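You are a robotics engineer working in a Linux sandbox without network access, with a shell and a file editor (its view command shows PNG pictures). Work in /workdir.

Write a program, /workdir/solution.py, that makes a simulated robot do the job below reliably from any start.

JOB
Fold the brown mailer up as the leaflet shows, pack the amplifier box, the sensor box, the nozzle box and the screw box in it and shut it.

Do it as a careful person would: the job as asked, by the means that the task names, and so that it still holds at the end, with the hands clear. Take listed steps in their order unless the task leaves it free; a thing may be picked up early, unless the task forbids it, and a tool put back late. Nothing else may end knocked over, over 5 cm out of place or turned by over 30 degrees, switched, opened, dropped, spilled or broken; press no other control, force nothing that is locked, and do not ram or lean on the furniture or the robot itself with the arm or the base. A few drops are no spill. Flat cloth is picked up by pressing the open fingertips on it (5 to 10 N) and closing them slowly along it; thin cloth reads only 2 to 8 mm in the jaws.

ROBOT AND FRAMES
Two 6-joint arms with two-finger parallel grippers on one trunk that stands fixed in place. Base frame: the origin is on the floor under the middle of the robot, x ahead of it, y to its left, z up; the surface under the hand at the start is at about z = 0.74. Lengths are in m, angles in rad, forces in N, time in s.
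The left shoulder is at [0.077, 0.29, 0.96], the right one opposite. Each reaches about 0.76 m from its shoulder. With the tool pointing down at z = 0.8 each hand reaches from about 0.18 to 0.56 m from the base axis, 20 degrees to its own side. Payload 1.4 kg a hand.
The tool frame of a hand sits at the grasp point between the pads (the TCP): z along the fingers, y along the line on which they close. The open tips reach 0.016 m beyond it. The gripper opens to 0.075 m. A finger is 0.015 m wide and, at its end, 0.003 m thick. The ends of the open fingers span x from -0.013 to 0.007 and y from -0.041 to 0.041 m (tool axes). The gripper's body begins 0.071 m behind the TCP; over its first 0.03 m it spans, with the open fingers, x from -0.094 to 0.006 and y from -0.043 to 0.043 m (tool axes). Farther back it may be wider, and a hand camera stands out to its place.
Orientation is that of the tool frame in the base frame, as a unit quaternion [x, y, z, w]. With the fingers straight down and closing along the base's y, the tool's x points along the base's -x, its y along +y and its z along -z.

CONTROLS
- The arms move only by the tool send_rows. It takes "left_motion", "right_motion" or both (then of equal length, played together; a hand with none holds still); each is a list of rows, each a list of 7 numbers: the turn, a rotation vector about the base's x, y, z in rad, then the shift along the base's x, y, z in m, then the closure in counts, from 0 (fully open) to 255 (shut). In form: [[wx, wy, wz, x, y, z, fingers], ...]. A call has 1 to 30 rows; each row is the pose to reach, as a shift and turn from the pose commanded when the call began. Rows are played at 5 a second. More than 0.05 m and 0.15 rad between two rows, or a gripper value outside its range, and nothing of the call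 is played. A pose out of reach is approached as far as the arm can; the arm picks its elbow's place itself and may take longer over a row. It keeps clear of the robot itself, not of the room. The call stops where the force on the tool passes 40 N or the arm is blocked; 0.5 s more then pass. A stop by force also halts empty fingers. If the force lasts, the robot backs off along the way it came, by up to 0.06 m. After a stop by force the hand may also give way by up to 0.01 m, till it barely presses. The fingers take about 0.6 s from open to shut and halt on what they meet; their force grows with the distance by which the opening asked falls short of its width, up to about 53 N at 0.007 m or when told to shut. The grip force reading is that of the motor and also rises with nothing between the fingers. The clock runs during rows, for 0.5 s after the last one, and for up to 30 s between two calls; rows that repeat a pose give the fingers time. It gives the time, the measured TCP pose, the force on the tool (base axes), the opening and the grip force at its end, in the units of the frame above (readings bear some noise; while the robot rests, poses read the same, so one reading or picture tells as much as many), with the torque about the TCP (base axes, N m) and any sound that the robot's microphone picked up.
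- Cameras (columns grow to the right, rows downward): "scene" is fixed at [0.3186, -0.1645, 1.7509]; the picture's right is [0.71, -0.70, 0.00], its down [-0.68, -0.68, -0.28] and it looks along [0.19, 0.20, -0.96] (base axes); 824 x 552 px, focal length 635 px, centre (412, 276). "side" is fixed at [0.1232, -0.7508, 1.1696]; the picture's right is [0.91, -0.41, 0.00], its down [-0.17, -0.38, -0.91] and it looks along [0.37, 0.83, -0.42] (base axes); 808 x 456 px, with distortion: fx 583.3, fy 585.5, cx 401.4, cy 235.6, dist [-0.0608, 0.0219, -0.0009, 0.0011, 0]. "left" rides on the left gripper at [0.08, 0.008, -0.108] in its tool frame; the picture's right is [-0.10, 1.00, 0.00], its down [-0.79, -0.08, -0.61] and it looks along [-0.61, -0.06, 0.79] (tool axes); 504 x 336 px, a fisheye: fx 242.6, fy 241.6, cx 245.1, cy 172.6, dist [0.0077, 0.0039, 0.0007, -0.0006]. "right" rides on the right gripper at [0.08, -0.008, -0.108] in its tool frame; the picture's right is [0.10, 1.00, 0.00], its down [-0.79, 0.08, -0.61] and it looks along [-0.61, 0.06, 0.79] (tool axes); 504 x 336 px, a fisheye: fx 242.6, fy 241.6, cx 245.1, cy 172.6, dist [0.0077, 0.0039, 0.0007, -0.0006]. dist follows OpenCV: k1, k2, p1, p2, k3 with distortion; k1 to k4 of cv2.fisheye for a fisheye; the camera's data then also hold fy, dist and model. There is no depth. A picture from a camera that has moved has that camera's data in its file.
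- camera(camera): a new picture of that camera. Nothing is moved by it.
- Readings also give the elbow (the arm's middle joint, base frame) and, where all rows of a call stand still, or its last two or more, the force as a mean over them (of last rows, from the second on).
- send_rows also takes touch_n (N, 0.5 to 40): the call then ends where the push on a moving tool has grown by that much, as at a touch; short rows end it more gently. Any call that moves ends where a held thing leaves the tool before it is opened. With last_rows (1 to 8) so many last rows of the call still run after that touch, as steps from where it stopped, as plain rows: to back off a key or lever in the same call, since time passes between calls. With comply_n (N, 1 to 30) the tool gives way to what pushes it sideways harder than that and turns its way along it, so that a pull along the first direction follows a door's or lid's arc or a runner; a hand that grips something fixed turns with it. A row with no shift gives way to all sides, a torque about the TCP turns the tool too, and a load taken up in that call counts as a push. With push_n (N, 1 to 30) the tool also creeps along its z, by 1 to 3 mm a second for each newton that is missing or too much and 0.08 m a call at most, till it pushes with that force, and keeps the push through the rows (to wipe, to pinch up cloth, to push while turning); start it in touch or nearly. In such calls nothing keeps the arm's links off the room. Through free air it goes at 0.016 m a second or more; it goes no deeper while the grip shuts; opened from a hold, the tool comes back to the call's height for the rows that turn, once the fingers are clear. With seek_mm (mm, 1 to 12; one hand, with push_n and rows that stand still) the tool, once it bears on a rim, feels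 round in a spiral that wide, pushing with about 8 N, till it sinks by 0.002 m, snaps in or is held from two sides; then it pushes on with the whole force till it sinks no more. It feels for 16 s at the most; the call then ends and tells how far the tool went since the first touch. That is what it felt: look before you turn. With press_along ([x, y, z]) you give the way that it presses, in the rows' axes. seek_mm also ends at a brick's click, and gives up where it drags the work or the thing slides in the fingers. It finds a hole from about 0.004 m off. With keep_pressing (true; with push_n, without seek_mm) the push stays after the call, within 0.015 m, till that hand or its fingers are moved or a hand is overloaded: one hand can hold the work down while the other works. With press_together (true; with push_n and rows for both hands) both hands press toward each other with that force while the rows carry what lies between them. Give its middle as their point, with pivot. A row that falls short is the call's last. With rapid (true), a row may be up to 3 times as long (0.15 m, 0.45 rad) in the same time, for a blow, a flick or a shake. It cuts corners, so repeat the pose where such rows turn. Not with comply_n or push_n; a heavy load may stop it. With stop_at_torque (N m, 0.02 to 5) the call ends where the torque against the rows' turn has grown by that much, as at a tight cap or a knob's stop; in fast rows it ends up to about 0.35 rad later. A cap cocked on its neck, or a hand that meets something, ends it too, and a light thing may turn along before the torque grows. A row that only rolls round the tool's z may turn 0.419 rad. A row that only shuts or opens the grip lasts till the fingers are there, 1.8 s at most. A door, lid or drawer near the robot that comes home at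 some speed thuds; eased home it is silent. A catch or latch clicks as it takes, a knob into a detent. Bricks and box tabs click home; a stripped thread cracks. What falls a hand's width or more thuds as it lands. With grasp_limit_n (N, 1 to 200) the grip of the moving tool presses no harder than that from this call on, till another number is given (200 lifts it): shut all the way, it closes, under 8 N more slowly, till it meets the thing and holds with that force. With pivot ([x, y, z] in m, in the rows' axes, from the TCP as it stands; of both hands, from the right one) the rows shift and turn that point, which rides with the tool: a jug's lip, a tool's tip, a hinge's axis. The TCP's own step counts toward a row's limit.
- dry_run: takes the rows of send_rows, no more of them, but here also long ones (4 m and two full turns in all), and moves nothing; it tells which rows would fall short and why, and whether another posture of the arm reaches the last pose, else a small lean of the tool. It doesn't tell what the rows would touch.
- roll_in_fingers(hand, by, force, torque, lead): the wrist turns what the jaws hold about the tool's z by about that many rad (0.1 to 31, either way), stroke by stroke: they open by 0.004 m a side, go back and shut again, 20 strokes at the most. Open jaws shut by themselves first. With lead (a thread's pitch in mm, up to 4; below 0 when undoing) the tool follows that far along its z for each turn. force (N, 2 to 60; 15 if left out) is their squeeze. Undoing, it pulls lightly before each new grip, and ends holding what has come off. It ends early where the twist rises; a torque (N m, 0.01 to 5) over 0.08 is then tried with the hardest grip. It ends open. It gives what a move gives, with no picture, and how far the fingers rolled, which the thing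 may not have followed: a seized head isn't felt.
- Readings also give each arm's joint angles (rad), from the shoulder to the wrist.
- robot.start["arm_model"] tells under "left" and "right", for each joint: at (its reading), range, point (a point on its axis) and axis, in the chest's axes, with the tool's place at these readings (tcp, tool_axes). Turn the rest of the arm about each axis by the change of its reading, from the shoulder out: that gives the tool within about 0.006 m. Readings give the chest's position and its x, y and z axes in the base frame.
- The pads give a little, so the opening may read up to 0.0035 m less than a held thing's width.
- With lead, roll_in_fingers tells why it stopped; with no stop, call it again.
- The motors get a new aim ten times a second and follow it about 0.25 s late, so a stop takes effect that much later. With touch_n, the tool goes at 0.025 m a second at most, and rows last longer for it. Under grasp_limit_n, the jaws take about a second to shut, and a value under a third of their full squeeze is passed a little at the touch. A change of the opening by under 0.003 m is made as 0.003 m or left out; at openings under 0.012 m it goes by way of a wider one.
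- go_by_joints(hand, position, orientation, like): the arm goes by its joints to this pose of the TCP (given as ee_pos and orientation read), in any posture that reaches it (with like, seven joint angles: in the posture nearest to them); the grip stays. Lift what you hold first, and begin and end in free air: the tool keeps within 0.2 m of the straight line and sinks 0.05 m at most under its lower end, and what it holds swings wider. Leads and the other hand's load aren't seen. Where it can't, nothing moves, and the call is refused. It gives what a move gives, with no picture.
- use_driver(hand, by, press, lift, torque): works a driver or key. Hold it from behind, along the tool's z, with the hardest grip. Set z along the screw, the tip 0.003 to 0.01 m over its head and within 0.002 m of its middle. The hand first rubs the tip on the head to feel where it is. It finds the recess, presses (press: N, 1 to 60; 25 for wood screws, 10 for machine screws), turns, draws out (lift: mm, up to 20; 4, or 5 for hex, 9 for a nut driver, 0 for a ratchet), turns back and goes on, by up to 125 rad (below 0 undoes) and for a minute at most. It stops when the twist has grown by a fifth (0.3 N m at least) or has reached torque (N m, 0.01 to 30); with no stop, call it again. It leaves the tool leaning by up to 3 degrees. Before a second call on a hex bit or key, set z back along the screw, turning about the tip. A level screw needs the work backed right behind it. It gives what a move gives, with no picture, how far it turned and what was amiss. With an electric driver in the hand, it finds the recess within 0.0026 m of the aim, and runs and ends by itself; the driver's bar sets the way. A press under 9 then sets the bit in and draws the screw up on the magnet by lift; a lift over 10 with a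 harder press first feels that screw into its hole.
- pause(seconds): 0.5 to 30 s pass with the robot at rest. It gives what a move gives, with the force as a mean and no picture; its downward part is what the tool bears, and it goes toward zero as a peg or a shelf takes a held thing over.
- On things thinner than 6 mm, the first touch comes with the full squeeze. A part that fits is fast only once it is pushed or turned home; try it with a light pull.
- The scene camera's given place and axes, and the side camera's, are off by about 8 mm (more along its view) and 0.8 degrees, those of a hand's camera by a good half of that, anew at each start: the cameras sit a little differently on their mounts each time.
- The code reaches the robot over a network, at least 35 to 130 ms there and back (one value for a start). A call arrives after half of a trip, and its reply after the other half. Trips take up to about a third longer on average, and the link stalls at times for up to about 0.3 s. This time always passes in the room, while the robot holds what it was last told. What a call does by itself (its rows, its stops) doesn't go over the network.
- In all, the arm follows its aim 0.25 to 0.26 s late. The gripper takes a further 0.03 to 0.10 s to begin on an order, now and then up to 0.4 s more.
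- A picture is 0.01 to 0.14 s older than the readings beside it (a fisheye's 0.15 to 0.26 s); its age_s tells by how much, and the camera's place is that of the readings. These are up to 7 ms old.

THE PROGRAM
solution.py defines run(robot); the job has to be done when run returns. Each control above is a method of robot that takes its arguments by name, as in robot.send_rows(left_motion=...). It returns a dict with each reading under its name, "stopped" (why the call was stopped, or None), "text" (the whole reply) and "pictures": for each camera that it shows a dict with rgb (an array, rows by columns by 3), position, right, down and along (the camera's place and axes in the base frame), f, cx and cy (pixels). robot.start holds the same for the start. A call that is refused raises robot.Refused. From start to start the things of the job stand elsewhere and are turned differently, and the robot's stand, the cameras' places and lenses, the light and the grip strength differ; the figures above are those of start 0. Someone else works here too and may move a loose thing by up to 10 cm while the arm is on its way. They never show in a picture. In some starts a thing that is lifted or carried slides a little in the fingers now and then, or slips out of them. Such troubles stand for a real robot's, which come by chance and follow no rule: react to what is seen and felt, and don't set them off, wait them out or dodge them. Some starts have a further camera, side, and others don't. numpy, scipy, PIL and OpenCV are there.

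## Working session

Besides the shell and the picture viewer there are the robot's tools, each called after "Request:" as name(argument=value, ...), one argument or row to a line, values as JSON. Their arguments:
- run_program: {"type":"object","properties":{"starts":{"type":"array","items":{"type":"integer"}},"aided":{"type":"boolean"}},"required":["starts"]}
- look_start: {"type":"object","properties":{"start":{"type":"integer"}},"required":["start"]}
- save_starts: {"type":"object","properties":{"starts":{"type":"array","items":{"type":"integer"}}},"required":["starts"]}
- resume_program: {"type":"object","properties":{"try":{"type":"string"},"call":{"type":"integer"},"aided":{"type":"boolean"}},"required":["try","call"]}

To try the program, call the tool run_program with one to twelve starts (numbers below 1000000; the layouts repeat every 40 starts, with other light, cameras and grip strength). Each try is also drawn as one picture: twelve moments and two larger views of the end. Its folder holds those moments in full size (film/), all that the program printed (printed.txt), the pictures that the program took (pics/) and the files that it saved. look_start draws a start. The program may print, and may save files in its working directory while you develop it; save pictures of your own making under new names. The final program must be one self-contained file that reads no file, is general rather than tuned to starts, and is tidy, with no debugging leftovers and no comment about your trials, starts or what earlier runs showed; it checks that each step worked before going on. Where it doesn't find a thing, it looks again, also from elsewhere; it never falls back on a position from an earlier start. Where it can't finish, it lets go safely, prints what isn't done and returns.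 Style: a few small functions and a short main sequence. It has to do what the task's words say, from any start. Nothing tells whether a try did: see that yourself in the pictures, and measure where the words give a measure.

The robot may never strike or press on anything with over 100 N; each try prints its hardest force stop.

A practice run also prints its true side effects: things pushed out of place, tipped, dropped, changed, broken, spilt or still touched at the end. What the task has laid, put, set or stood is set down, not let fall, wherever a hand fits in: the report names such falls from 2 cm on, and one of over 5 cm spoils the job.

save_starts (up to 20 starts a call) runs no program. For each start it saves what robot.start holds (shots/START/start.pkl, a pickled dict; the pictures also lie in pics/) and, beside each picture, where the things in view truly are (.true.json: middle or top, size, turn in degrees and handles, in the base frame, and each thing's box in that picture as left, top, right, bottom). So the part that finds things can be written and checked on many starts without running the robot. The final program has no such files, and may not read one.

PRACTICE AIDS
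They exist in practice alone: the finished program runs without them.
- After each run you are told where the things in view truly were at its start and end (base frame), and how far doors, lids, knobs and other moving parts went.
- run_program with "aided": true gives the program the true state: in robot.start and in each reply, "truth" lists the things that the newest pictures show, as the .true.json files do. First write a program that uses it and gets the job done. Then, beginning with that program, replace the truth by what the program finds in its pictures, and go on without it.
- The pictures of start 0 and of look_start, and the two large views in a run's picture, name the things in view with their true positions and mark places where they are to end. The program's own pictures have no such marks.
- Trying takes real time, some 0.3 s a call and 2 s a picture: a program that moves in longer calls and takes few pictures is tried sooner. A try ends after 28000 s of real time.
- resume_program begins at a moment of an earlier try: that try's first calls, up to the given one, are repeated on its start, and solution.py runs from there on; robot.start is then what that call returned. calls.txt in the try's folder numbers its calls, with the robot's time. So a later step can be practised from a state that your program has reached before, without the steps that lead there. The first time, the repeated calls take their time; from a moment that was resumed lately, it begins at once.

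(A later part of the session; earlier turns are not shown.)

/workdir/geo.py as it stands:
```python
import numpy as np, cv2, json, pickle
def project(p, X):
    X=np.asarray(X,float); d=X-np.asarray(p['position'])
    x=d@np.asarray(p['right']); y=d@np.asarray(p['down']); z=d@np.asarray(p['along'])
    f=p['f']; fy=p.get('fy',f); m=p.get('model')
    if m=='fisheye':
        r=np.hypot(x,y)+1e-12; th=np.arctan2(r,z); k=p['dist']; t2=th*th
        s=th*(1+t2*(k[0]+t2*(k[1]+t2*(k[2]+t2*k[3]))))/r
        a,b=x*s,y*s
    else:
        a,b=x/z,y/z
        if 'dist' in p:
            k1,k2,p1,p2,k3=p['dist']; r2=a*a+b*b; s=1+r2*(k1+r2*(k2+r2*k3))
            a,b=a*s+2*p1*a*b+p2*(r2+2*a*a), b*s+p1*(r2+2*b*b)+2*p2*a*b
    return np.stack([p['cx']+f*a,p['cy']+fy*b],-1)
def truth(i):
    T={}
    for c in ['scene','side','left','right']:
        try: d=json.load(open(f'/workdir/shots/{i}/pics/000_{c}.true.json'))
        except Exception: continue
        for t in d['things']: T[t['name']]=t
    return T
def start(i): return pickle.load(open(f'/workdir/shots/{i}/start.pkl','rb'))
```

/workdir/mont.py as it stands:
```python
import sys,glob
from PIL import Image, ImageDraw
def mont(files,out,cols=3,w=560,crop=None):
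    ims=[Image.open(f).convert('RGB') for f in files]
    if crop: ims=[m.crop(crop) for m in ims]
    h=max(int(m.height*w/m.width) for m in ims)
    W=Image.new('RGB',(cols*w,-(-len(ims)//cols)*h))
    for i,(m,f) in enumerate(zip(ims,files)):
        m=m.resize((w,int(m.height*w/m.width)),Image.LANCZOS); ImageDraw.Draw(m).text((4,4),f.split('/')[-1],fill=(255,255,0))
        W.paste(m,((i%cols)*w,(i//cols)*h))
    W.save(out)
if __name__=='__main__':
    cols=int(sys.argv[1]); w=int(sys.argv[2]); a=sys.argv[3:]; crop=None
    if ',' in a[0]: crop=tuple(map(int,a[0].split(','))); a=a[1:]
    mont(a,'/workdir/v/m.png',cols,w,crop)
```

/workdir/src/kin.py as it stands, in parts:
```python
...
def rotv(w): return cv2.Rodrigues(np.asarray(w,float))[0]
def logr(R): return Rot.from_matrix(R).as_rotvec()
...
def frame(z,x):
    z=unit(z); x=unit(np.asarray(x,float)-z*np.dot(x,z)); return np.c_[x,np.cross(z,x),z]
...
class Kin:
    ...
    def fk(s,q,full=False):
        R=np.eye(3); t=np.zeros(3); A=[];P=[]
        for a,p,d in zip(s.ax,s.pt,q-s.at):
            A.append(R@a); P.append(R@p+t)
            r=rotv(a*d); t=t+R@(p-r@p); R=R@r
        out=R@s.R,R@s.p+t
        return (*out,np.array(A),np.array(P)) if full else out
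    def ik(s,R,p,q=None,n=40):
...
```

```bash
cd /workdir; ls runs/005_start8; cat > cal0.py <<'E'
from geo import *
from scipy.optimize import least_squares
from scipy.ndimage import map_coordinates
exec(open('src/kin.py').read())
HALF=np.array([(-102.5,0),(-105,6.5),(-111.5,9),(-111.5,90),(-110,90),(-110,116),(-98,141),(-56.5,141),(-56.5,91.5),(-54,91.5),(-54,155),(-51,155),(-49.5,215),(49.5,215),(51,155),(54,155),(54,91.5),(56.5,91.5),(56.5,141),(98,141),(110,116),(110,90),(112,84),(120,102),(142,121),(171,132),(194,132),(209,88),(217,82),(217,78),(250,78),(263,73),(269,60),(269,0)])/1000
POLY=np.r_[HALF,HALF[-2:0:-1]*[1,-1]]
def samples(poly,step=.004,minlen=.012):
    P=[];N=[]
    for a,b in zip(poly,np.roll(poly,-1,0)):
        L=np.linalg.norm(b-a)
        if L<minlen: continue
        d=(b-a)/L
        for t in np.arange(.003,L-.002,step): P.append(a+d*t); N.append([-d[1],d[0]])
    P=np.array(P);N=np.array(N)
    m=np.array([cv2.pointPolygonTest((poly*1000).astype(np.float32),tuple(map(float,(p+n*.006)*1000)),False)<0 for p,n in zip(P,N)])
    return P[m],N[m]
def brown(rgb):
    f=rgb.astype(np.float32)+8
    return cv2.GaussianBlur((f[...,0]-f[...,2])/f.sum(2),(0,0),.7)
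def campose(p):
    u,_,v=np.linalg.svd(np.c_[p['right'],p['down'],p['along']]); return u@v,np.array(p['position'])
def withpose(p,R,t): return dict(p,position=t,right=R[:,0],down=R[:,1],along=R[:,2])
def fit(p,R,t,ranges=(25,15,8,4,3,2)):
    "R,t camera in blank frame (z=0 table)"
    P,N=samples(POLY); B=brown(p['rgb']); G=p['rgb'].astype(np.float32).mean(2); H,W=B.shape
    for rg in ranges:
        vis=((t[:2]-P)*N).sum(1)>0
        X=np.c_[P,np.where(vis,.0005,.003)]
        c=withpose(p,R,t); a=project(c,X); tg=project(c,X+np.c_[N[:,1],-N[:,0],0*vis]*.001)-a; o=project(c,X+np.c_[N,0*vis]*.001)-a
        n=np.c_[tg[:,1],-tg[:,0]]; n/=np.linalg.norm(n,axis=1)[:,None]; n*=np.sign((n*o).sum(1))[:,None]
        s=np.arange(-rg-2,rg+2.01,.25); Q=a[:,None]+n[:,None]*s[None,:,None]
        b=map_coordinates(B,[Q[...,1]-.5,Q[...,0]-.5],order=1,mode='nearest'); g=map_coordinates(G,[Q[...,1]-.5,Q[...,0]-.5],order=1,mode='nearest')
        d=(b[:,:-16]-b[:,16:]); d2=b[:,5:-11]-b[:,11:-5]; k=(d2*(d>.08)).argmax(1); i=np.arange(len(k))
        ok=(d[i,k]>.08)&(a[:,0]>3)&(a[:,0]<W-3)&(a[:,1]>3)&(a[:,1]<H-3)&(g[i,k+16]>.6*g[i,k])
        hit=a+n*s[k+8][:,None]
        f=lambda x:((project(withpose(p,rotv(x[:3])@R,t+x[3:]),X[ok])-hit[ok])*n[ok]).sum(1)
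        r=least_squares(f,np.zeros(6),loss='cauchy',f_scale=max(.5,rg/5),x_scale=[1,1,1,.2,.2,.2])
        R=rotv(r.x[:3])@R; t=t+r.x[3:]
    return R,t,ok.sum(),np.median(np.abs(r.fun))
def mosaic(items,u0=.29,u1=-.13,v0=.23,v1=-.23,ppm=3):
    u,v=np.meshgrid(np.arange(u0,u1,-.001/ppm),np.arange(v0,v1,-.001/ppm),indexing='ij'); X=np.stack([u,v,0*u+.003],-1); out=[]
    for p,R,t in items:
        m=(project(withpose(p,R,t),X)-.5).astype(np.float32); out.append(cv2.remap(p['rgb'],m[...,0],m[...,1],cv2.INTER_CUBIC))
    return out
if __name__=='__main__':
    log=pickle.load(open('runs/005_start8/log.pkl','rb')); T=truth(8); b=T['brown mailer']; Rb=rotv([0,0,np.radians(b['yaw']+90)]); tb=np.r_[b['centre'][:2],.74]
    np.set_printoptions(precision=1,suppress=True,linewidth=200); res=[]
    for e in log:
        p=e['pic']; R,t=campose(p); R0,t0=Rb.T@R,Rb.T@(t-tb); R1,t1,n,m=fit(p,R0,t0); e['fit']=(R1,t1,n,m)
        if e['cam'] in('left','right'):
            h=e['cam']; Rt=Rot.from_quat(e['r'][h+'_orientation']).as_matrix(); pt=np.array(e['r'][h+'_ee_pos'])
            D=Rb@R1@R.T; tip=Rb@t1+tb+D@(pt-t)
            print(h,n,round(m,2),'rot',np.degrees(logr(D)),'tool',np.degrees(Rt.T@logr(D)),'tcp',(tip-pt)*1e3,'| track',(pt-e['p'])*1e3,np.degrees(logr(Rt@e['R'].T)))
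        else: print(e['cam'],n,m,np.degrees(logr(R1@R0.T)),(t1-t0)*1e3)
    pickle.dump(log,open('log8.pkl','wb'))
E
python3 cal0.py
```

```text
calls.txt
film
film.png
log.pkl
pics
printed.txt
solution.py
scene 359 0.2689705384202032 [1.1 0.1 1.8] [14.1 -9.4  8.2]
side 267 0.26464452455166426 [-0.1 -0.1  0.5] [-3.4  9.6  0.2]
left 218 0.26 rot [-0.4  2.4 -0.5] tool [-1.9  1.6 -0.4] tcp [ 5.6  6.3 -4.4] | track [3.1 0.7 3.6] [ 0.2 -1.   0. ]
left 239 0.25 rot [0.4 2.5 0.6] tool [ 1.8  1.7 -0.6] tcp [ 2.7  7.2 -7.2] | track [ 0.4 -0.9  3.7] [-0.6 -0.4  0.3]
left 237 0.25 rot [ 0.3  2.4 -0.3] tool [1.4 2.  0.2] tcp [ 4.2  8.6 -6.4] | track [1.9 1.3 3.2] [-0.2 -0.6  0.1]
left 229 0.27 rot [-0.2  2.8 -0.4] tool [-2.6  1.1 -0.7] tcp [ 2.8  6.1 -7.8] | track [-0.8  0.4 -3.6] [ 0.5  0.3 -0.2]
left 183 0.31 rot [ 0.3  3.1 -0.8] tool [-2.7  1.1 -1.2] tcp [ 5.4  3.8 -8.4] | track [ 5.  -1.7  6. ] [-0.1 -1.   0.6]
left 231 0.25 rot [0.9 2.9 0.6] tool [-2.9  0.7 -0.7] tcp [ 5.   7.7 -7.9] | track [-1.   0.1  3.1] [-0.7 -0.  -0.3]
left 262 0.29 rot [1.3 2.7 1.1] tool [-2.5  1.3 -1.5] tcp [ 6.9  8.1 -8.4] | track [2.7 1.2 2.8] [-0.1 -1.2  0.6]
left 185 0.26 rot [ 0.7  3.2 -0.8] tool [-3.2  0.8  0.1] tcp [  5.2   6.2 -10.1] | track [-1.  -0.9 -4.2] [ 0.5  0.7 -0.5]
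left 233 0.49 rot [-0.3  2.4  0.3] tool [-1.2  2.1 -0.6] tcp [ 2.9  6.6 -5. ] | track [-0.7  0.1  1.6] [ 0.3 -0.7  0.3]
left 277 0.48 rot [ 0.4  2.7 -0.3] tool [-1.4  2.  -1.3] tcp [ 5.4  6.7 -7.3] | track [ 0.8  1.8 -6.8] [1.  1.  0.7]
left 243 0.25 rot [0.4 2.3 0.9] tool [ 1.7  1.2 -1.3] tcp [ 2.5  6.4 -7. ] | track [-0.2  0.5  1.3] [-0.7  0.1  0.4]
left 170 0.25 rot [-1.   2.6 -0.9] tool [-1.9  1.9 -0.9] tcp [ 3.6  4.8 -7.6] | track [-1.  -0.1 -4.6] [ 0.4  0.5 -0.1]
left 213 0.26 rot [0.4 2.4 0.6] tool [ 1.1  2.2 -0.7] tcp [ 4.1  7.9 -6.6] | track [-0.5 -1.2  3.3] [-0.6 -0.5  0.4]
left 72 0.25 rot [-0.1 -0.2  1. ] tool [ 0.5  0.4 -0.8] tcp [-1.1  2.9 -6.7] | track [ 1.3 -1.6  2.6] [-0.2 -0.8 -0.4]
left 234 0.25 rot [0.4 2.3 0.9] tool [ 2.1  0.8 -0.9] tcp [ 1.5  7.1 -7.1] | track [-2.4  0.9 -3.7] [0.1 0.9 0.6]
left 256 0.47 rot [1.2 3.  0.2] tool [-2.4  2.  -0.6] tcp [ 6.1  8.1 -8.4] | track [-2.4  2.4  2.9] [-0.1  0.5 -0.2]
left 236 0.25 rot [0.5 2.2 0.4] tool [ 1.9  1.2 -0.3] tcp [ 1.3  5.9 -9. ] | track [-1.4 -2.7  2.4] [-0.6 -0.3  0.2]
left 244 0.47 rot [0.5 2.6 0. ] tool [-1.7  1.7 -1. ] tcp [ 3.8  4.9 -6.6] | track [ 0.9 -0.7  4.1] [-0.3 -1.4 -0.5]
left 250 0.24 rot [ 0.2  2.3 -0. ] tool [-2.2  0.6 -0.6] tcp [ 5.   5.3 -6.7] | track [-1.   0.6 -4.3] [ 0.5  0.8 -0.1]
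left 138 0.27 rot [ 0.7  2.6 -0.1] tool [-2.1  0.8 -1.4] tcp [ 4.1  4.5 -9.5] | track [-0.8  0.4 -6.5] [1.  0.6 0.2]
left 235 0.24 rot [-0.8  1.7  0.1] tool [-1.   1.2 -0.9] tcp [ 7.1  4.  -3.4] | track [1.3 1.7 2.8] [ 0.2 -0.9  0.2]
left 189 0.28 rot [-0.2  1.9  0.3] tool [ 0.9  1.4 -1.1] tcp [ 4.   1.8 -2.3] | track [ 0.5 -2.3  4.1] [-0.5 -0.5  0.1]
left 189 0.25 rot [-0.1  2.6 -1.4] tool [-2.8  0.9 -0.6] tcp [  5.7   2.7 -10.1] | track [-1.9 -2.2 -4.9] [ 0.3  0.8 -0.8]
left 196 0.27 rot [0.6 2.9 0.4] tool [-0.8  2.8 -0.8] tcp [ 4.4  7.9 -5.6] | track [ 0.3 -1.6  4.4] [-0.8 -0.2  0.2]
left 225 0.25 rot [0.3 1.9 1.6] tool [ 0.3  0.2 -2.5] tcp [ 8.9  7.1 -2. ] | track [7.  1.3 1.4] [ 0.2 -1.2  0.4]
left 225 0.45 rot [ 0.5  2.9 -0.5] tool [-2.3  2.  -0.1] tcp [  4.1   8.4 -10. ] | track [-1.7  2.  -5.9] [ 0.5  0.8 -0.1]
right 212 0.25 rot [-0.5 -2.   2.7] tool [ 1.6  0.2 -3. ] tcp [ 1.5  1.7 -6.2] | track [-0.9  0.6  3.6] [-0.  -0.5  0.6]
right 262 0.47 rot [-1.1 -1.   2.3] tool [ 0.6 -1.3 -2.4] tcp [ 2.2 -1.7 -6.1] | track [ 1.1 -0.7  4. ] [ 0.7 -0.4  0.1]
right 248 0.29 rot [-1.6 -1.4  2.5] tool [ 1.1 -1.3 -2.7] tcp [-1.2  2.2 -8.9] | track [ 0.5  0.2 -5.3] [-0.6  0.2  0.6]
right 280 0.28 rot [-1.  -1.3  2.6] tool [ 1.2 -0.7 -2.7] tcp [ 2.6 -0.2 -6.9] | track [-3.8  1.  -6.3] [-0.2  1.2 -0. ]
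right 222 0.28 rot [-0.  -1.2  3.1] tool [-0.2 -1.3 -3. ] tcp [ 2.  -2.9 -6.2] | track [ 0.3 -0.3  3.1] [ 1.  -0.1 -0.1]
right 212 0.26 rot [-1.9 -1.   1.7] tool [ 0.3 -1.5 -2.3] tcp [ 1.5  1.2 -6.7] | track [ 1.8 -2.7 -5.5] [-0.8  0.4 -0. ]
right 269 0.49 rot [-1.  -1.6  2.2] tool [ 0.6 -1.8 -2.2] tcp [ 1.4 -0.3 -8.4] | track [ 3.3 -2.5  4.3] [-0.1 -0.9 -0.7]
right 290 0.26 rot [-1.8 -1.2  2. ] tool [ 0.4 -1.3 -2.5] tcp [ 1.9 -0.5 -7.1] | track [-0.6 -1.4 -6.3] [-0.5  0.7  0.2]
right 239 0.46 rot [-1.5 -2.1  1.7] tool [ 1.9 -0.7 -2.4] tcp [ 2.8  2.5 -5.5] | track [2.1 1.3 6.8] [ 0.3 -0.7 -0.3]
right 241 0.33 rot [-1.4 -1.9  1.7] tool [ 0.6 -0.5 -2.8] tcp [ 1.6  3.  -6.2] | track [-0.9  0.7 -4.8] [-0.5  0.2  0.3]
right 265 0.25 rot [-0.6 -1.4  2.3] tool [ 1.5 -0.3 -2.3] tcp [ 6.2  1.4 -5.9] | track [0.1 0.  3.7] [ 0.6 -0.1 -0.8]
right 229 0.24 rot [-1.3 -1.4  1.9] tool [ 0.1 -0.5 -2.6] tcp [ 0.9  0.5 -5.5] | track [ 0.2  0.3 -3.1] [-0.7  0.2  0.1]
right 246 0.51 rot [-0.9 -1.3  2.2] tool [ 1.4 -0.5 -2.3] tcp [ 4.   0.  -6.1] | track [0.7 0.1 4.4] [ 0.8 -0.  -0.5]
right 196 0.23 rot [-1.8 -1.2  1.9] tool [ 0.4 -0.8 -2.7] tcp [ 1.3  1.1 -5. ] | track [-3.1  1.  -4. ] [-0.3  0.8  0.5]
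right 273 0.49 rot [-0.8 -1.1  2.3] tool [ 0.5 -1.1 -2.3] tcp [ 4.4 -2.4 -5.3] | track [-0.  -0.5  2.8] [ 1.  -0.1 -0.6]
right 222 0.27 rot [-0.8 -1.5  2.3] tool [ 0.7 -1.1 -2.6] tcp [ 1.1 -1.5 -7.3] | track [ 1.8 -3.7  2.1] [-0.3 -0.7 -0.1]
right 251 0.51 rot [-0.  -2.1  2.4] tool [ 1.3 -1.2 -2.7] tcp [ 2.2  2.3 -5.7] | track [-3.5  4.3  2.5] [ 0.9 -0.   0. ]
right 220 0.25 rot [-0.9 -1.5  2.4] tool [ 0.7 -0.8 -2.7] tcp [-0.5  0.5 -8.1] | track [-1.7 -1.1 -6.8] [-0.6  0.7  0.1]
right 293 0.46 rot [-0.3 -1.6  2.2] tool [ 0.5 -1.4 -2.3] tcp [ 4.1  1.8 -6.7] | track [-2.5 -0.3 -7. ] [-0.3  1.1 -0.7]
right 195 0.27 rot [-0.9 -1.   2.6] tool [-0.3 -1.  -2.6] tcp [-2.2 -0.5 -6.5] | track [-1.2 -0.2 -4. ] [-0.7  0.4  0.4]
right 175 0.42 rot [-1.  -1.   1.5] tool [ 1.5 -0.3 -1.4] tcp [ 0.1 -1.  -8.4] | track [ 0.3 -3.2  2.9] [-0.7  0.  -0.5]
right 248 0.48 rot [-0.4 -2.   2.4] tool [ 1.2 -1.2 -2.6] tcp [ 3.5 -1.7 -7.9] | track [0.7 0.4 3.3] [ 0.3 -0.1 -0.5]
right 216 0.25 rot [-0.9 -0.6  2.8] tool [ 0.1 -1.1 -2.8] tcp [-1.5  1.1 -7.1] | track [-0.2  3.9  6. ] [ 0.8 -0.5  0.6]
right 202 0.31 rot [-1.5 -1.2  2.2] tool [ 0.3 -1.3 -2.6] tcp [-1.6  2.3 -8.1] | track [-1.9 -1.1 -8.1] [-0.9  0.8 -0.1]
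right 214 0.28 rot [-0.9 -0.8  1.8] tool [ 1.1  0.2 -1.9] tcp [ 4.1  1.8 -4.9] | track [0.8 0.5 3.9] [ 0.8 -0.1 -0.6]
right 238 0.26 rot [-0.9 -1.3  2.5] tool [ 1.6 -0.4 -2.4] tcp [ 5.3 -0.3 -6.7] | track [-0.2 -2.3 -5.6] [-0.8  0.6  0.2]
```

```bash
cd /workdir; cat > t.py <<'E'
from cal0 import *
from PIL import Image
log=pickle.load(open('log8.pkl','rb'))
it=[(e['pic'],)+e['fit'][:2] for e in log if e['cam'] in('left','right') and e['fit'][2]>150]
ppm=3
M=mosaic(it,ppm=ppm)
A=np.array(M).astype(np.float32); g=A.mean(3); A[(g<62)]=np.nan
A=np.concatenate([A[:,:,:690],A[:,:,::-1][:,:,:690]],0)
m=np.nan_to_num(np.nanmedian(A,0)); m=np.clip((m-60)*1.9,0,255).astype(np.uint8).copy()
m=cv2.resize(m,None,fx=1.3333,fy=1.3333); ppm=4
m0=m.copy()
for u in range(-120,290,10):
    for v in range(0,230,10): cv2.circle(m,(int((230-v)*ppm),int((290-u)*ppm)),2 if u%50==0 and v%50==0 else 1,(0,0,255),-1)
for p in HALF: cv2.circle(m,(int((230-p[1]*1e3)*ppm),int((290-p[0]*1e3)*ppm)),2,(255,0,0),-1)
Image.fromarray(m).save('v/a.png')
E
python3 t.py 2>/dev/null
```

```text
bash:  1278 Killed                     python3 t.py 2> /dev/null
```

View /workdir/v/a.png

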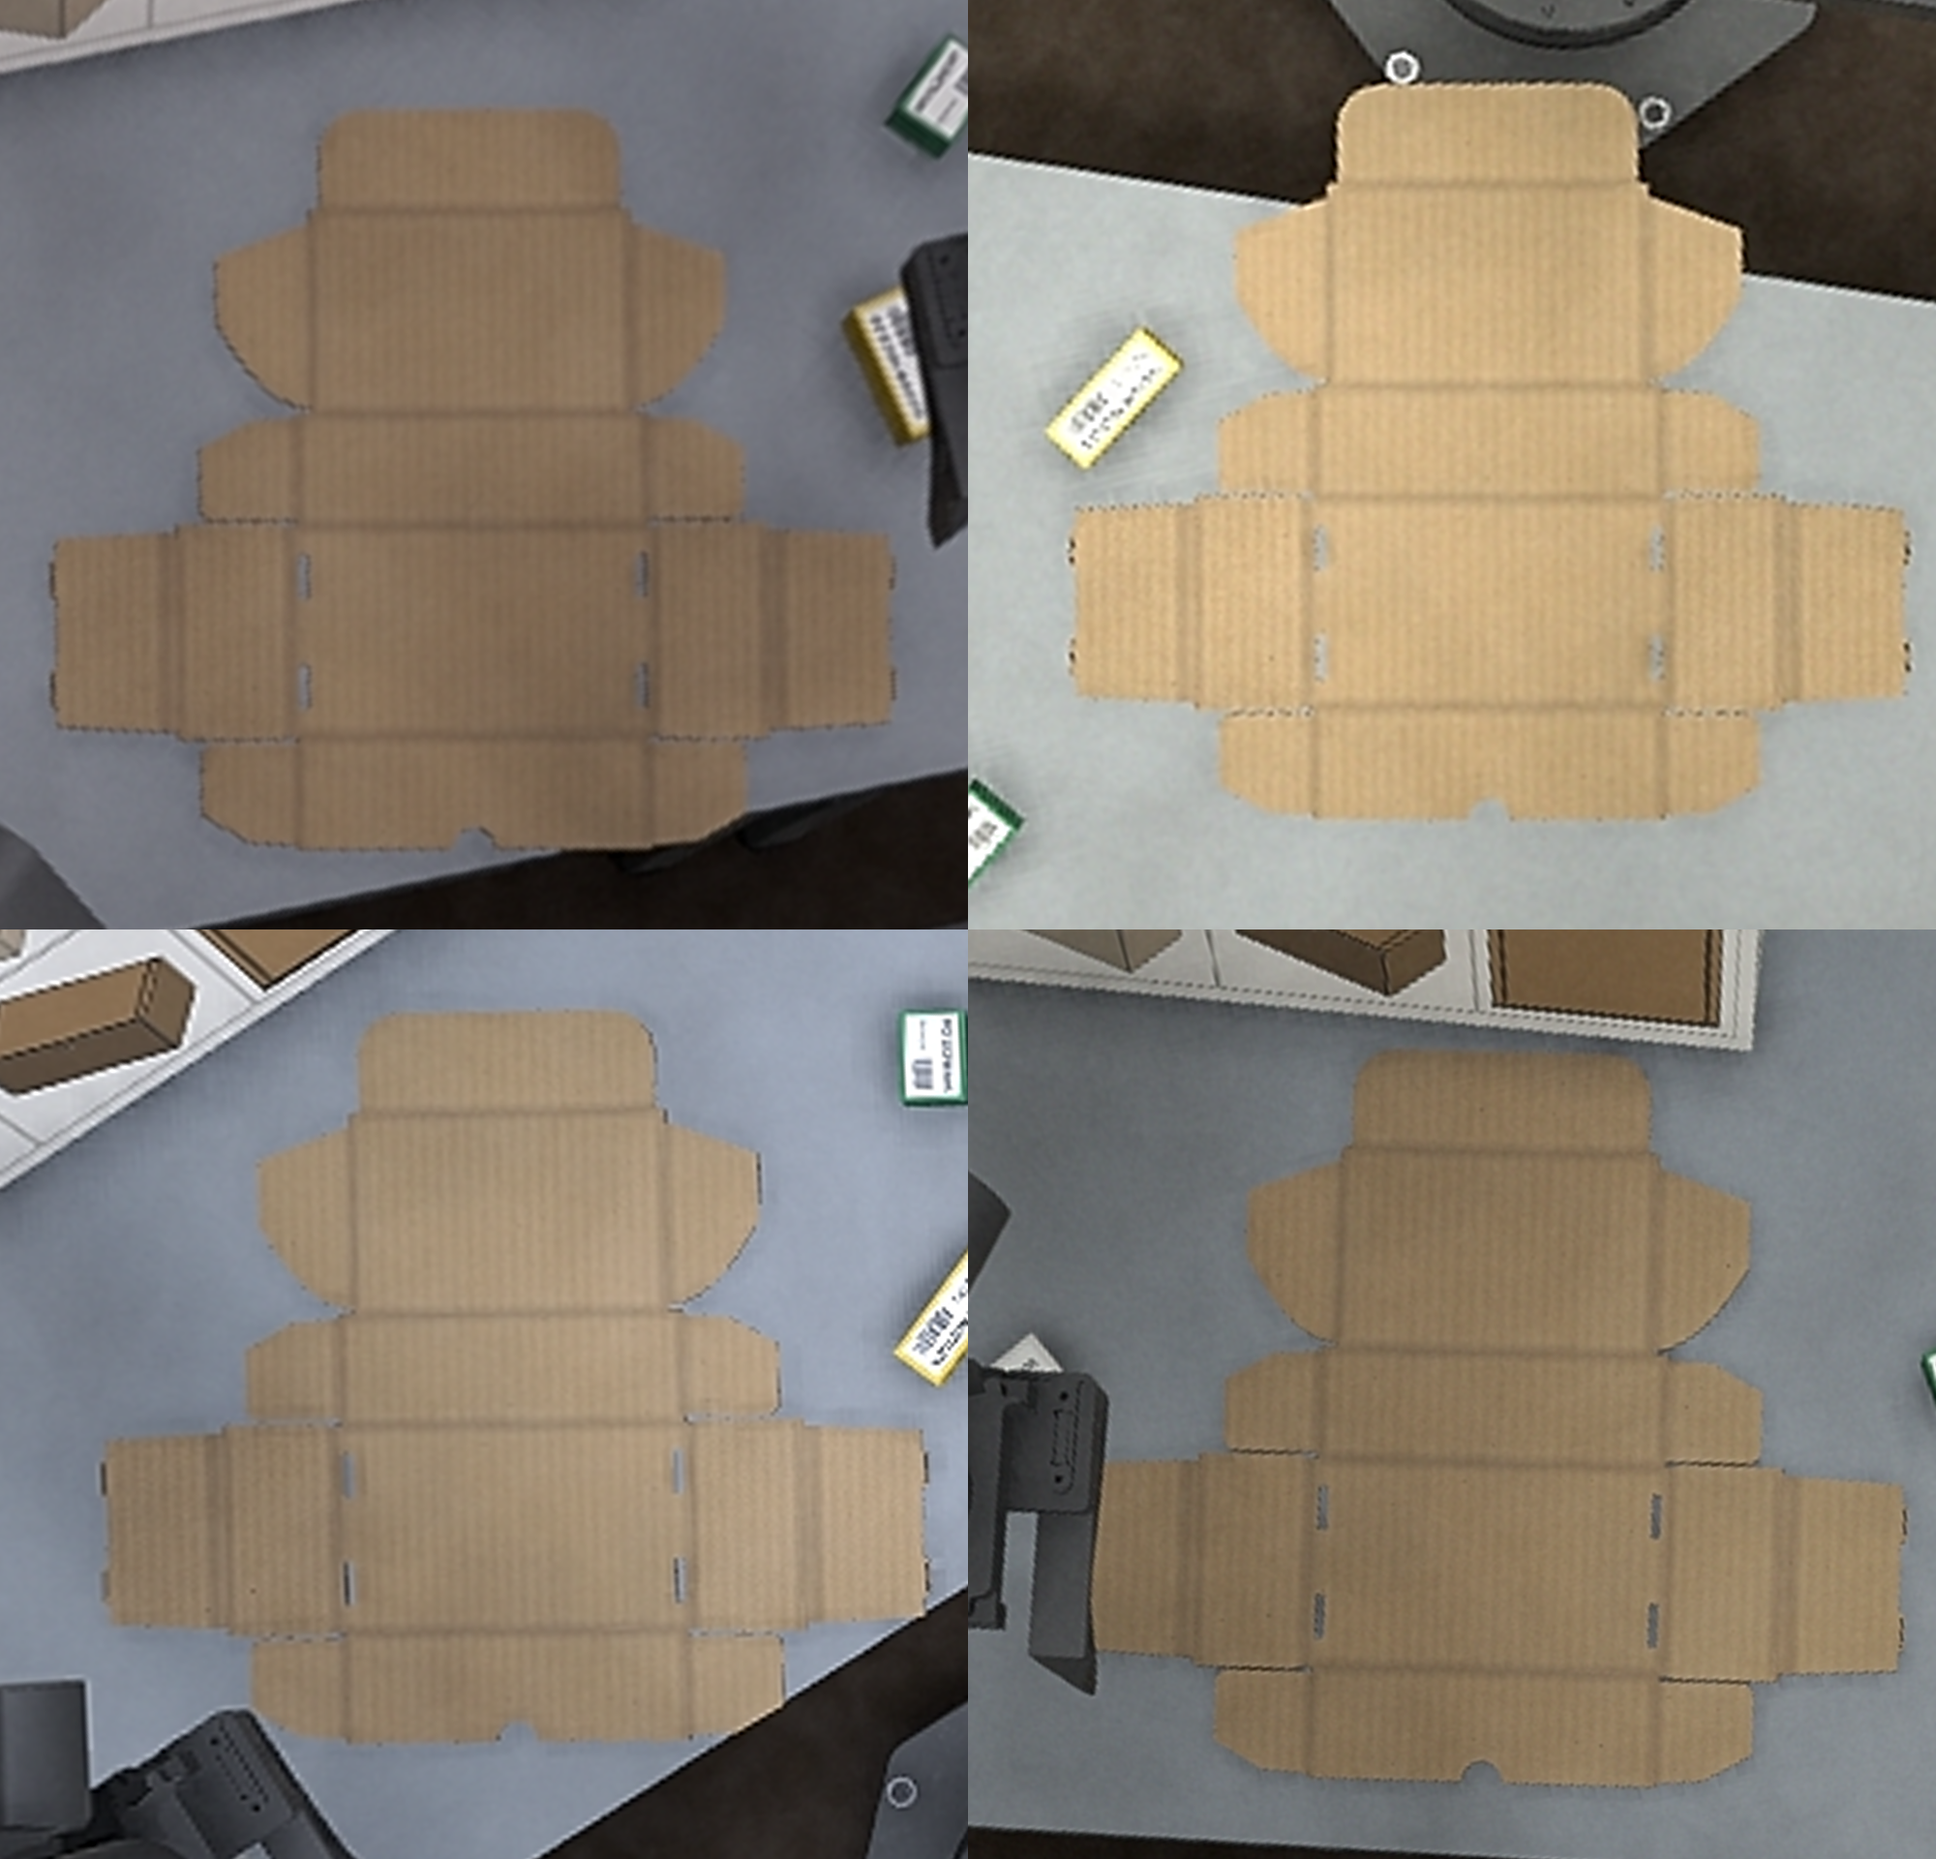

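```bash
cd /workdir; cat > t.py <<'E'
from cal0 import *
from PIL import Image
log=pickle.load(open('log8.pkl','rb'))
it=[(e['pic'],)+e['fit'][:2] for e in log if e['cam'] in('left','right') and e['fit'][2]>150]
ppm=3; S=0;Wt=0
for i in it:
    A=mosaic([i],ppm=ppm)[0].astype(np.float32)[:1260,:1380]; g=A.mean(2); w=cv2.erode((g>62).astype(np.uint8),np.ones((15,15))).astype(np.float32)
    w=cv2.dilate((cv2.blur(g,(15,15))<62).astype(np.uint8),np.ones((25,25)))==0
    for B,ww in((A,w),(A[:,::-1],w[:,::-1])): S=S+B[:,:690]*ww[:,:690,None]; Wt=Wt+ww[:,:690,None]
m=S/(Wt+1e-6); m=np.clip((m-60)*1.9,0,255).astype(np.uint8).copy()
m=cv2.resize(m,None,fx=4/3,fy=4/3); ppm=4
for u in range(-120,290,10):
    for v in range(0,230,10): cv2.circle(m,(int((230-v)*ppm),int((290-u)*ppm)),2 if u%50==0 and v%50==0 else 1,(0,0,255),-1)
for p in HALF: cv2.circle(m,(int((230-p[1]*1e3)*ppm),int((290-p[0]*1e3)*ppm)),2,(255,0,0),-1)
Image.fromarray(m).save('v/a.png')
E
python3 t.py && echo ok
```

```text
ok
```

View /workdir/v/a.png

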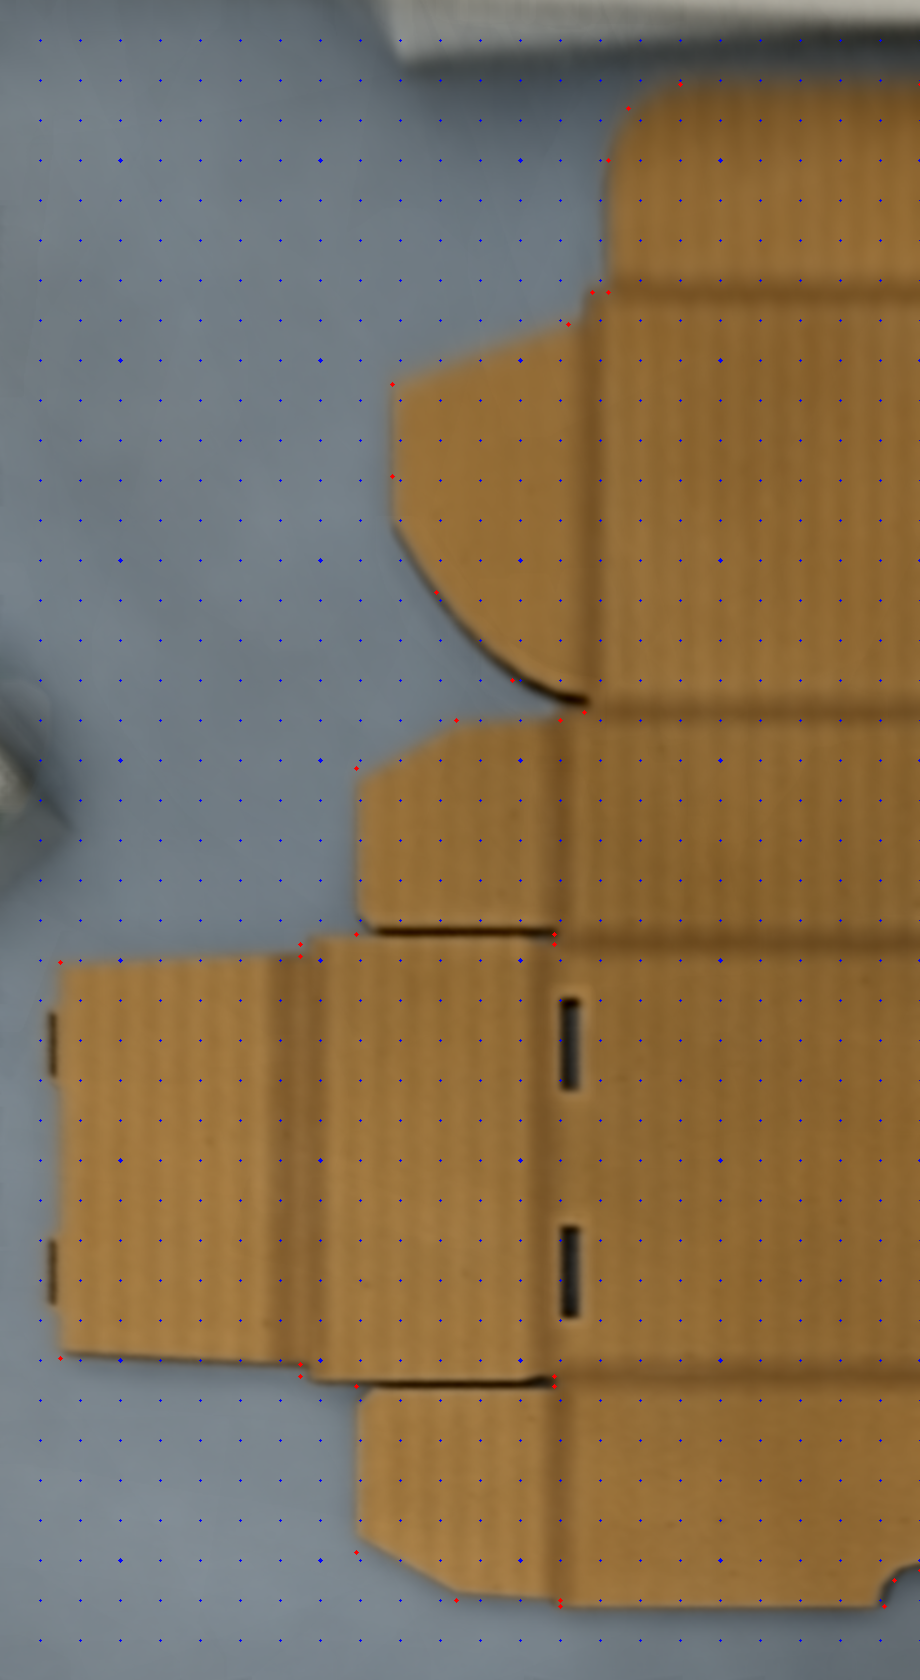

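```bash
cd /workdir; python3 - <<'E'
s=open('cal0.py').read()
import re
s=re.sub(r"HALF=.*","HALF=np.array([(-101.5,0),(-104,6.5),(-111.7,9.5),(-111.7,90),(-110,90),(-108,116),(-94,140.5),(-61,140.5),(-57,136),(-57,91.5),(-55.3,91.5),(-55.3,152.5),(-51.5,153),(-48.8,214.5),(-37,214.5),(-37,217.5),(-21,217.5),(-21,214.5),(21,214.5),(21,217.5),(37,217.5),(37,214.5),(48.8,214.5),(51.5,153),(55.3,152.5),(55.3,91.5),(57,91.5),(57,136),(61,140.5),(94,140.5),(108,116),(110,90),(112,90),(112,83),(114.5,83),(117,94),(122,104),(131,114),(143,123),(159,132),(194,132),(209.5,84.5),(217,83),(217,78.5),(250,78.5),(263.5,73),(270,58),(270,0)])/1000",s,1)
open('cal0.py','w').write(s)
E
python3 cal0.py | head -3; cat > t.py <<'E'
from cal0 import *
log=pickle.load(open('log8.pkl','rb')); S=start(8); T=truth(8); b=T['brown mailer']; Rb=rotv([0,0,np.radians(b['yaw']+90)]); tb=np.r_[b['centre'][:2],.74]
np.set_printoptions(precision=2,suppress=True,linewidth=200)
for h in('left','right'):
    K=Kin(S['arm_model'][h]); D=[]; errs=[];M=[]
    for e in log:
        if e['cam']!=h or e['fit'][2]<150: continue
        q=np.array(e['r'][h+'_joint angles'])[J]; Rt=Rot.from_quat(e['r'][h+'_orientation']).as_matrix(); pt=np.array(e['r'][h+'_ee_pos'])
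        R,p=K.fk(q); errs.append(np.r_[(p-pt)*1e3,np.degrees(logr(R@Rt.T))])
        Rc,tc=campose(e['pic']); M.append(np.r_[Rt.T@(tc-pt)*1e3,np.degrees(logr(Rt.T@Rc))])
        qc,_=K.ik(e['R'],e['p'],q); 
        D.append((q,Rt,pt,Rc,tc,Rb@e['fit'][0],Rb@e['fit'][1]+tb,qc-q))
    print(h,'fk err',np.abs(errs).max(0),'mount',np.mean(M,0),np.std(M,0))
    print('lag per joint (deg) mean abs',np.degrees(np.abs([d[7] for d in D]).mean(0)),np.degrees(np.abs([d[7] for d in D]).std(0)),np.degrees(np.mean([d[7] for d in D],0)))
    def res(x,use,reg=True):
        out=[]
        x=x*use
        for q,Rt,pt,Rc,tc,Rm,tm,lag in D:
            R,p,A,P=K.fk(q,True); com=p-R@[.044,0,.12]
            g=np.array([np.cross(com-P[j],[0,0,-1])@A[j] for j in range(6)])
            g[1]+=.8*np.cross(P[2]-P[1],[0,0,-1])@A[1]
            dq=x[:6]+x[18:24]*g+x[24:30]*np.sign(lag)
            R2,p2=K.fk(q+dq); dR=R2@R.T; p2=p2-p+pt
            Rt2=dR@Rt; tc2=p2+dR@(tc-pt)+Rt2@x[9:12]; Rc2=dR@Rc@rotv(x[6:9])
            B=rotv(x[12:15]); Rc2=B@Rc2; tc2=B@(tc2-tb)+tb+x[15:18]; p2=B@(p2-tb)+tb+x[15:18]
            E=Rm@Rc2.T
            out.append(np.r_[(tm+E@(p2-tc2)-p2)*1e3,np.degrees(logr(E))*3])
        out=np.array(out)
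        return np.r_[out.ravel(),x/np.r_[[.05]*6,[.01]*3,[.004]*3,[.02]*3,[.01]*3,[.05]*6,[.005]*6]*.5] if reg else out
    for name,use in dict(off=[1]*6+[0]*24,offmount=[1]*12+[0]*18,yawxy=[1]*12+[0,0,1,1,1,0]+[0]*12,base=[1]*18+[0]*12,grav=[1]*12+[0,0,1,1,1,0]+[1]*6+[0]*6,lash=[1]*12+[0,0,1,1,1,0]+[0]*6+[1]*6,both=[1]*12+[0,0,1,1,1,0]+[1]*12).items():
        use=np.array(use); r=least_squares(res,np.zeros(30),args=(use,)); o=res(r.x,use,False); x=r.x
        print(name,'rms',o.std(0)/[1,1,1,3,3,3],'off',np.degrees(x[:6]))
        if name in('base','both'): print('   mount',np.degrees(x[6:9]),x[9:12]*1e3,'base',np.degrees(x[12:15]),x[15:18]*1e3,'grav',np.degrees(x[18:24]),'lash',np.degrees(x[24:]))
E
python3 t.py
```

```text
scene 330 0.24189330103142043 [ 1.1 -0.7  1.8] [ 0.2 -9.5  1.9]
side 239 0.24015529334532418 [-0.2 -0.1  0.4] [-1.4  7.9 -3.1]
left 204 0.24 rot [-0.3  2.2 -0.5] tool [-1.8  1.4 -0.3] tcp [ 5.   5.9 -5. ] | track [3.1 0.7 3.6] [ 0.2 -1.   0. ]
left fk err [0.59 0.43 0.65 0.17 0.14 0.16] mount [  80.1     8.07 -108.21  -28.41  -31.3    91.75] [0.35 0.5  0.26 0.07 0.11 0.06]
lag per joint (deg) mean abs [0.15 0.77 0.46 0.42 0.42 0.34] [0.08 0.19 0.23 0.21 0.17 0.14] [ 0.03  0.2  -0.13  0.12  0.01 -0.04]
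off rms [1.72 2.2  1.81 0.4  0.43 0.55] off [-1.36  2.38 -2.15  2.18 -1.2  -1.04]
offmount rms [1.63 1.78 1.24 0.3  0.38 0.44] off [-1.44  1.41 -1.56  2.19 -1.37 -0.9 ]
yawxy rms [1.4  1.4  0.96 0.28 0.35 0.46] off [-0.92  0.52  0.19  1.45 -1.28 -0.51]
base rms [1.21 1.4  0.65 0.27 0.34 0.39] off [-1.08 -0.03 -0.11  2.1  -1.99 -0.36]
   mount [0.24 0.32 0.19] [-0.88 -0.79  1.62] base [ 0.75 -0.33 -0.27] [ 8.34  1.99 -7.64] grav [257.37 141.04  61.96  43.57  15.56  97.56] lash [ 52.74 176.43  44.3   32.74 251.44  21.39]
grav rms [1.22 1.39 0.81 0.29 0.32 0.47] off [-0.9   1.16 -0.94  1.41 -1.25 -0.51]
lash rms [1.06 1.1  0.77 0.29 0.3  0.32] off [-0.99  0.74  0.01  1.39 -1.23 -0.44]
both rms [0.94 1.08 0.67 0.3  0.26 0.33] off [-0.97  1.19 -0.86  1.37 -1.18 -0.41]
   mount [0.32 0.24 0.24] [-1.09 -0.81  3.15] base [-255.57 -269.59   -0.18] [  5.92   0.72 957.44] grav [-0.   -0.71  2.64  5.3   0.81 -0.  ] lash [-0.15 -0.12 -0.06  0.02 -0.11 -0.35]
right fk err [0.69 0.69 0.48 0.12 0.23 0.18] mount [  79.6    -8.17 -107.26  -30.5   -27.72   81.11] [0.34 0.25 0.2  0.07 0.08 0.05]
lag per joint (deg) mean abs [0.23 0.79 0.44 0.33 0.46 0.35] [0.1  0.18 0.27 0.2  0.15 0.13] [ 0.03 -0.   -0.1   0.    0.01 -0.01]
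off rms [1.52 1.49 0.9  0.37 0.32 0.39] off [ 0.55  0.77 -0.02 -1.    1.45 -2.  ]
offmount rms [1.14 1.2  0.72 0.34 0.26 0.35] off [ 0.54  0.21  0.12 -0.71  1.08 -1.91]
yawxy rms [1.14 1.2  0.72 0.34 0.25 0.35] off [ 0.45  0.18  0.16 -0.72  1.09 -1.84]
base rms [1.13 1.21 0.74 0.31 0.25 0.32] off [ 0.37  0.58  0.13 -0.65  0.74 -1.76]
   mount [-0.23 -0.24 -0.26] [-1.8  -0.7   4.39] base [-0.08 -0.6   0.26] [1.4  0.66 3.04] grav [ 42.95 -13.26   6.41 -15.12  -7.61 -10.73] lash [-109.51   60.89  -22.39  -98.58  157.52  -34.2 ]
grav rms [1.09 1.23 0.69 0.31 0.24 0.35] off [ 0.43 -0.24 -0.07 -0.65  1.14 -1.85]
lash rms [0.78 0.98 0.6  0.31 0.23 0.19] off [ 0.54  0.53 -0.31 -0.64  1.16 -1.69]
both rms [0.77 1.   0.58 0.29 0.22 0.19] off [ 0.53 -0.04 -0.15 -0.63  1.17 -1.66]
   mount [-0.17 -0.21 -0.3 ] [-1.71 -0.52  3.84] base [ 135.17 -151.5     0.2 ] [  -1.07   -0.28 1425.99] grav [ 0.    0.69 -0.01  2.07  1.09 -0.  ] lash [-0.15 -0.07 -0.03 -0.1  -0.08 -0.24]<stdin>:3: DeprecationWarning: 'count' is passed as positional argument
```

```bash
cd /workdir
cat > t.py <<'E'
from cal0 import *
S=start(8); K=Kin(S['arm_model']['left'])
down=frame([0,0,-1],[-1,0,0])
print('max tilt (deg) of tool by pointing azimuth; left arm, tip at z=.75; roll free')
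azs=np.arange(-180,180,30); print(' '*14,azs)
for x in(.26,.33,.40,.47,.54,.61):
  for y in(.22,.1,0,-.1):
    row=[]
    for az in np.radians(azs):
        best=-1; q=None
        for t in range(0,100,10):
            z=np.array([np.cos(az)*np.sin(np.radians(t)),np.sin(az)*np.sin(np.radians(t)),-np.cos(np.radians(t))])
            ok=False
            for yaw in(0,-1.2,1.2):
                R=rotv(np.array([np.sin(az),-np.cos(az),0])*np.radians(t))@rotv([0,0,yaw])@down
                q2,e=K.ik(R,np.array([x,y,.75])-z*.016,n=25)
                if e<1e-3: ok=True;break
            if ok: best=t
            elif best>=0: break
        row.append(best)
    print(x,y,'\t',np.array(row))
E
time python3 t.py
```

```text
max tilt (deg) of tool by pointing azimuth; left arm, tip at z=.75; roll free
               [-180 -150 -120  -90  -60  -30    0   30   60   90  120  150]
0.26 0.22 	 [60 70 80 90 90 30 40 90 80 70 60 50]
0.26 0.1 	 [50 70 80 80 50 50 80 80 60 50 40 40]
0.26 0 	 [40 70 80 70 60 70 80 70 40 30 30 30]
0.26 -0.1 	 [30 70 80 70 70 80 90 50 20 10 10 10]
0.33 0.22 	 [40 50 70 80 80 50 50 80 80 60 50 40]
0.33 0.1 	 [40 50 80 80 60 60 70 80 60 40 40 30]
0.33 0 	 [30 50 80 80 60 70 80 70 40 20 20 20]
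0.33 -0.1 	 [20 50 90 80 70 80 90 50 10  0  0  0]
0.4 0.22 	 [30 40 50 80 80 60 60 80 80 50 40 30]
0.4 0.1 	 [30 40 60 80 70 60 70 80 60 40 30 20]
0.4 0 	 [20 30 70 80 70 70 80 80 30 20 20 10]
0.4 -0.1 	 [ 0 20 80 90 80 80 90 10 10  0  0  0]
0.47 0.22 	 [20 20 40 70 80 70 60 80 80 50 30 20]
0.47 0.1 	 [10 20 50 90 80 70 70 90 50 30 20 10]
0.47 0 	 [ 0 10 50 90 80 70 80 90 30 10  0  0]
0.47 -0.1 	 [-1 -1 -1 90 80 80 90 30 -1 -1 -1 -1]
0.54 0.22 	 [ 0 10 10 70 90 80 70 80 80 30 10  0]
0.54 0.1 	 [ 0  0 10 90 90 80 80 90 60  0  0  0]
0.54 0 	 [-1 -1 -1 90 90 80 90 90 -1 -1 -1 -1]
0.54 -0.1 	 [-1 -1 -1 90 90 90 90 90 -1 -1 -1 -1]
0.61 0.22 	 [-1 -1 -1 -1 90 80 80 90 90 -1 -1 -1]
0.61 0.1 	 [-1 -1 -1 90 90 80 90 90 -1 -1 -1 -1]
0.61 0 	 [-1 -1 -1 90 90 90 90 90 -1 -1 -1 -1]
0.61 -0.1 	 [-1 -1 -1 -1 90 90 90 -1 -1 -1 -1 -1]
real	1m7.832s
user	1m6.977s
sys	0m0.602s
```

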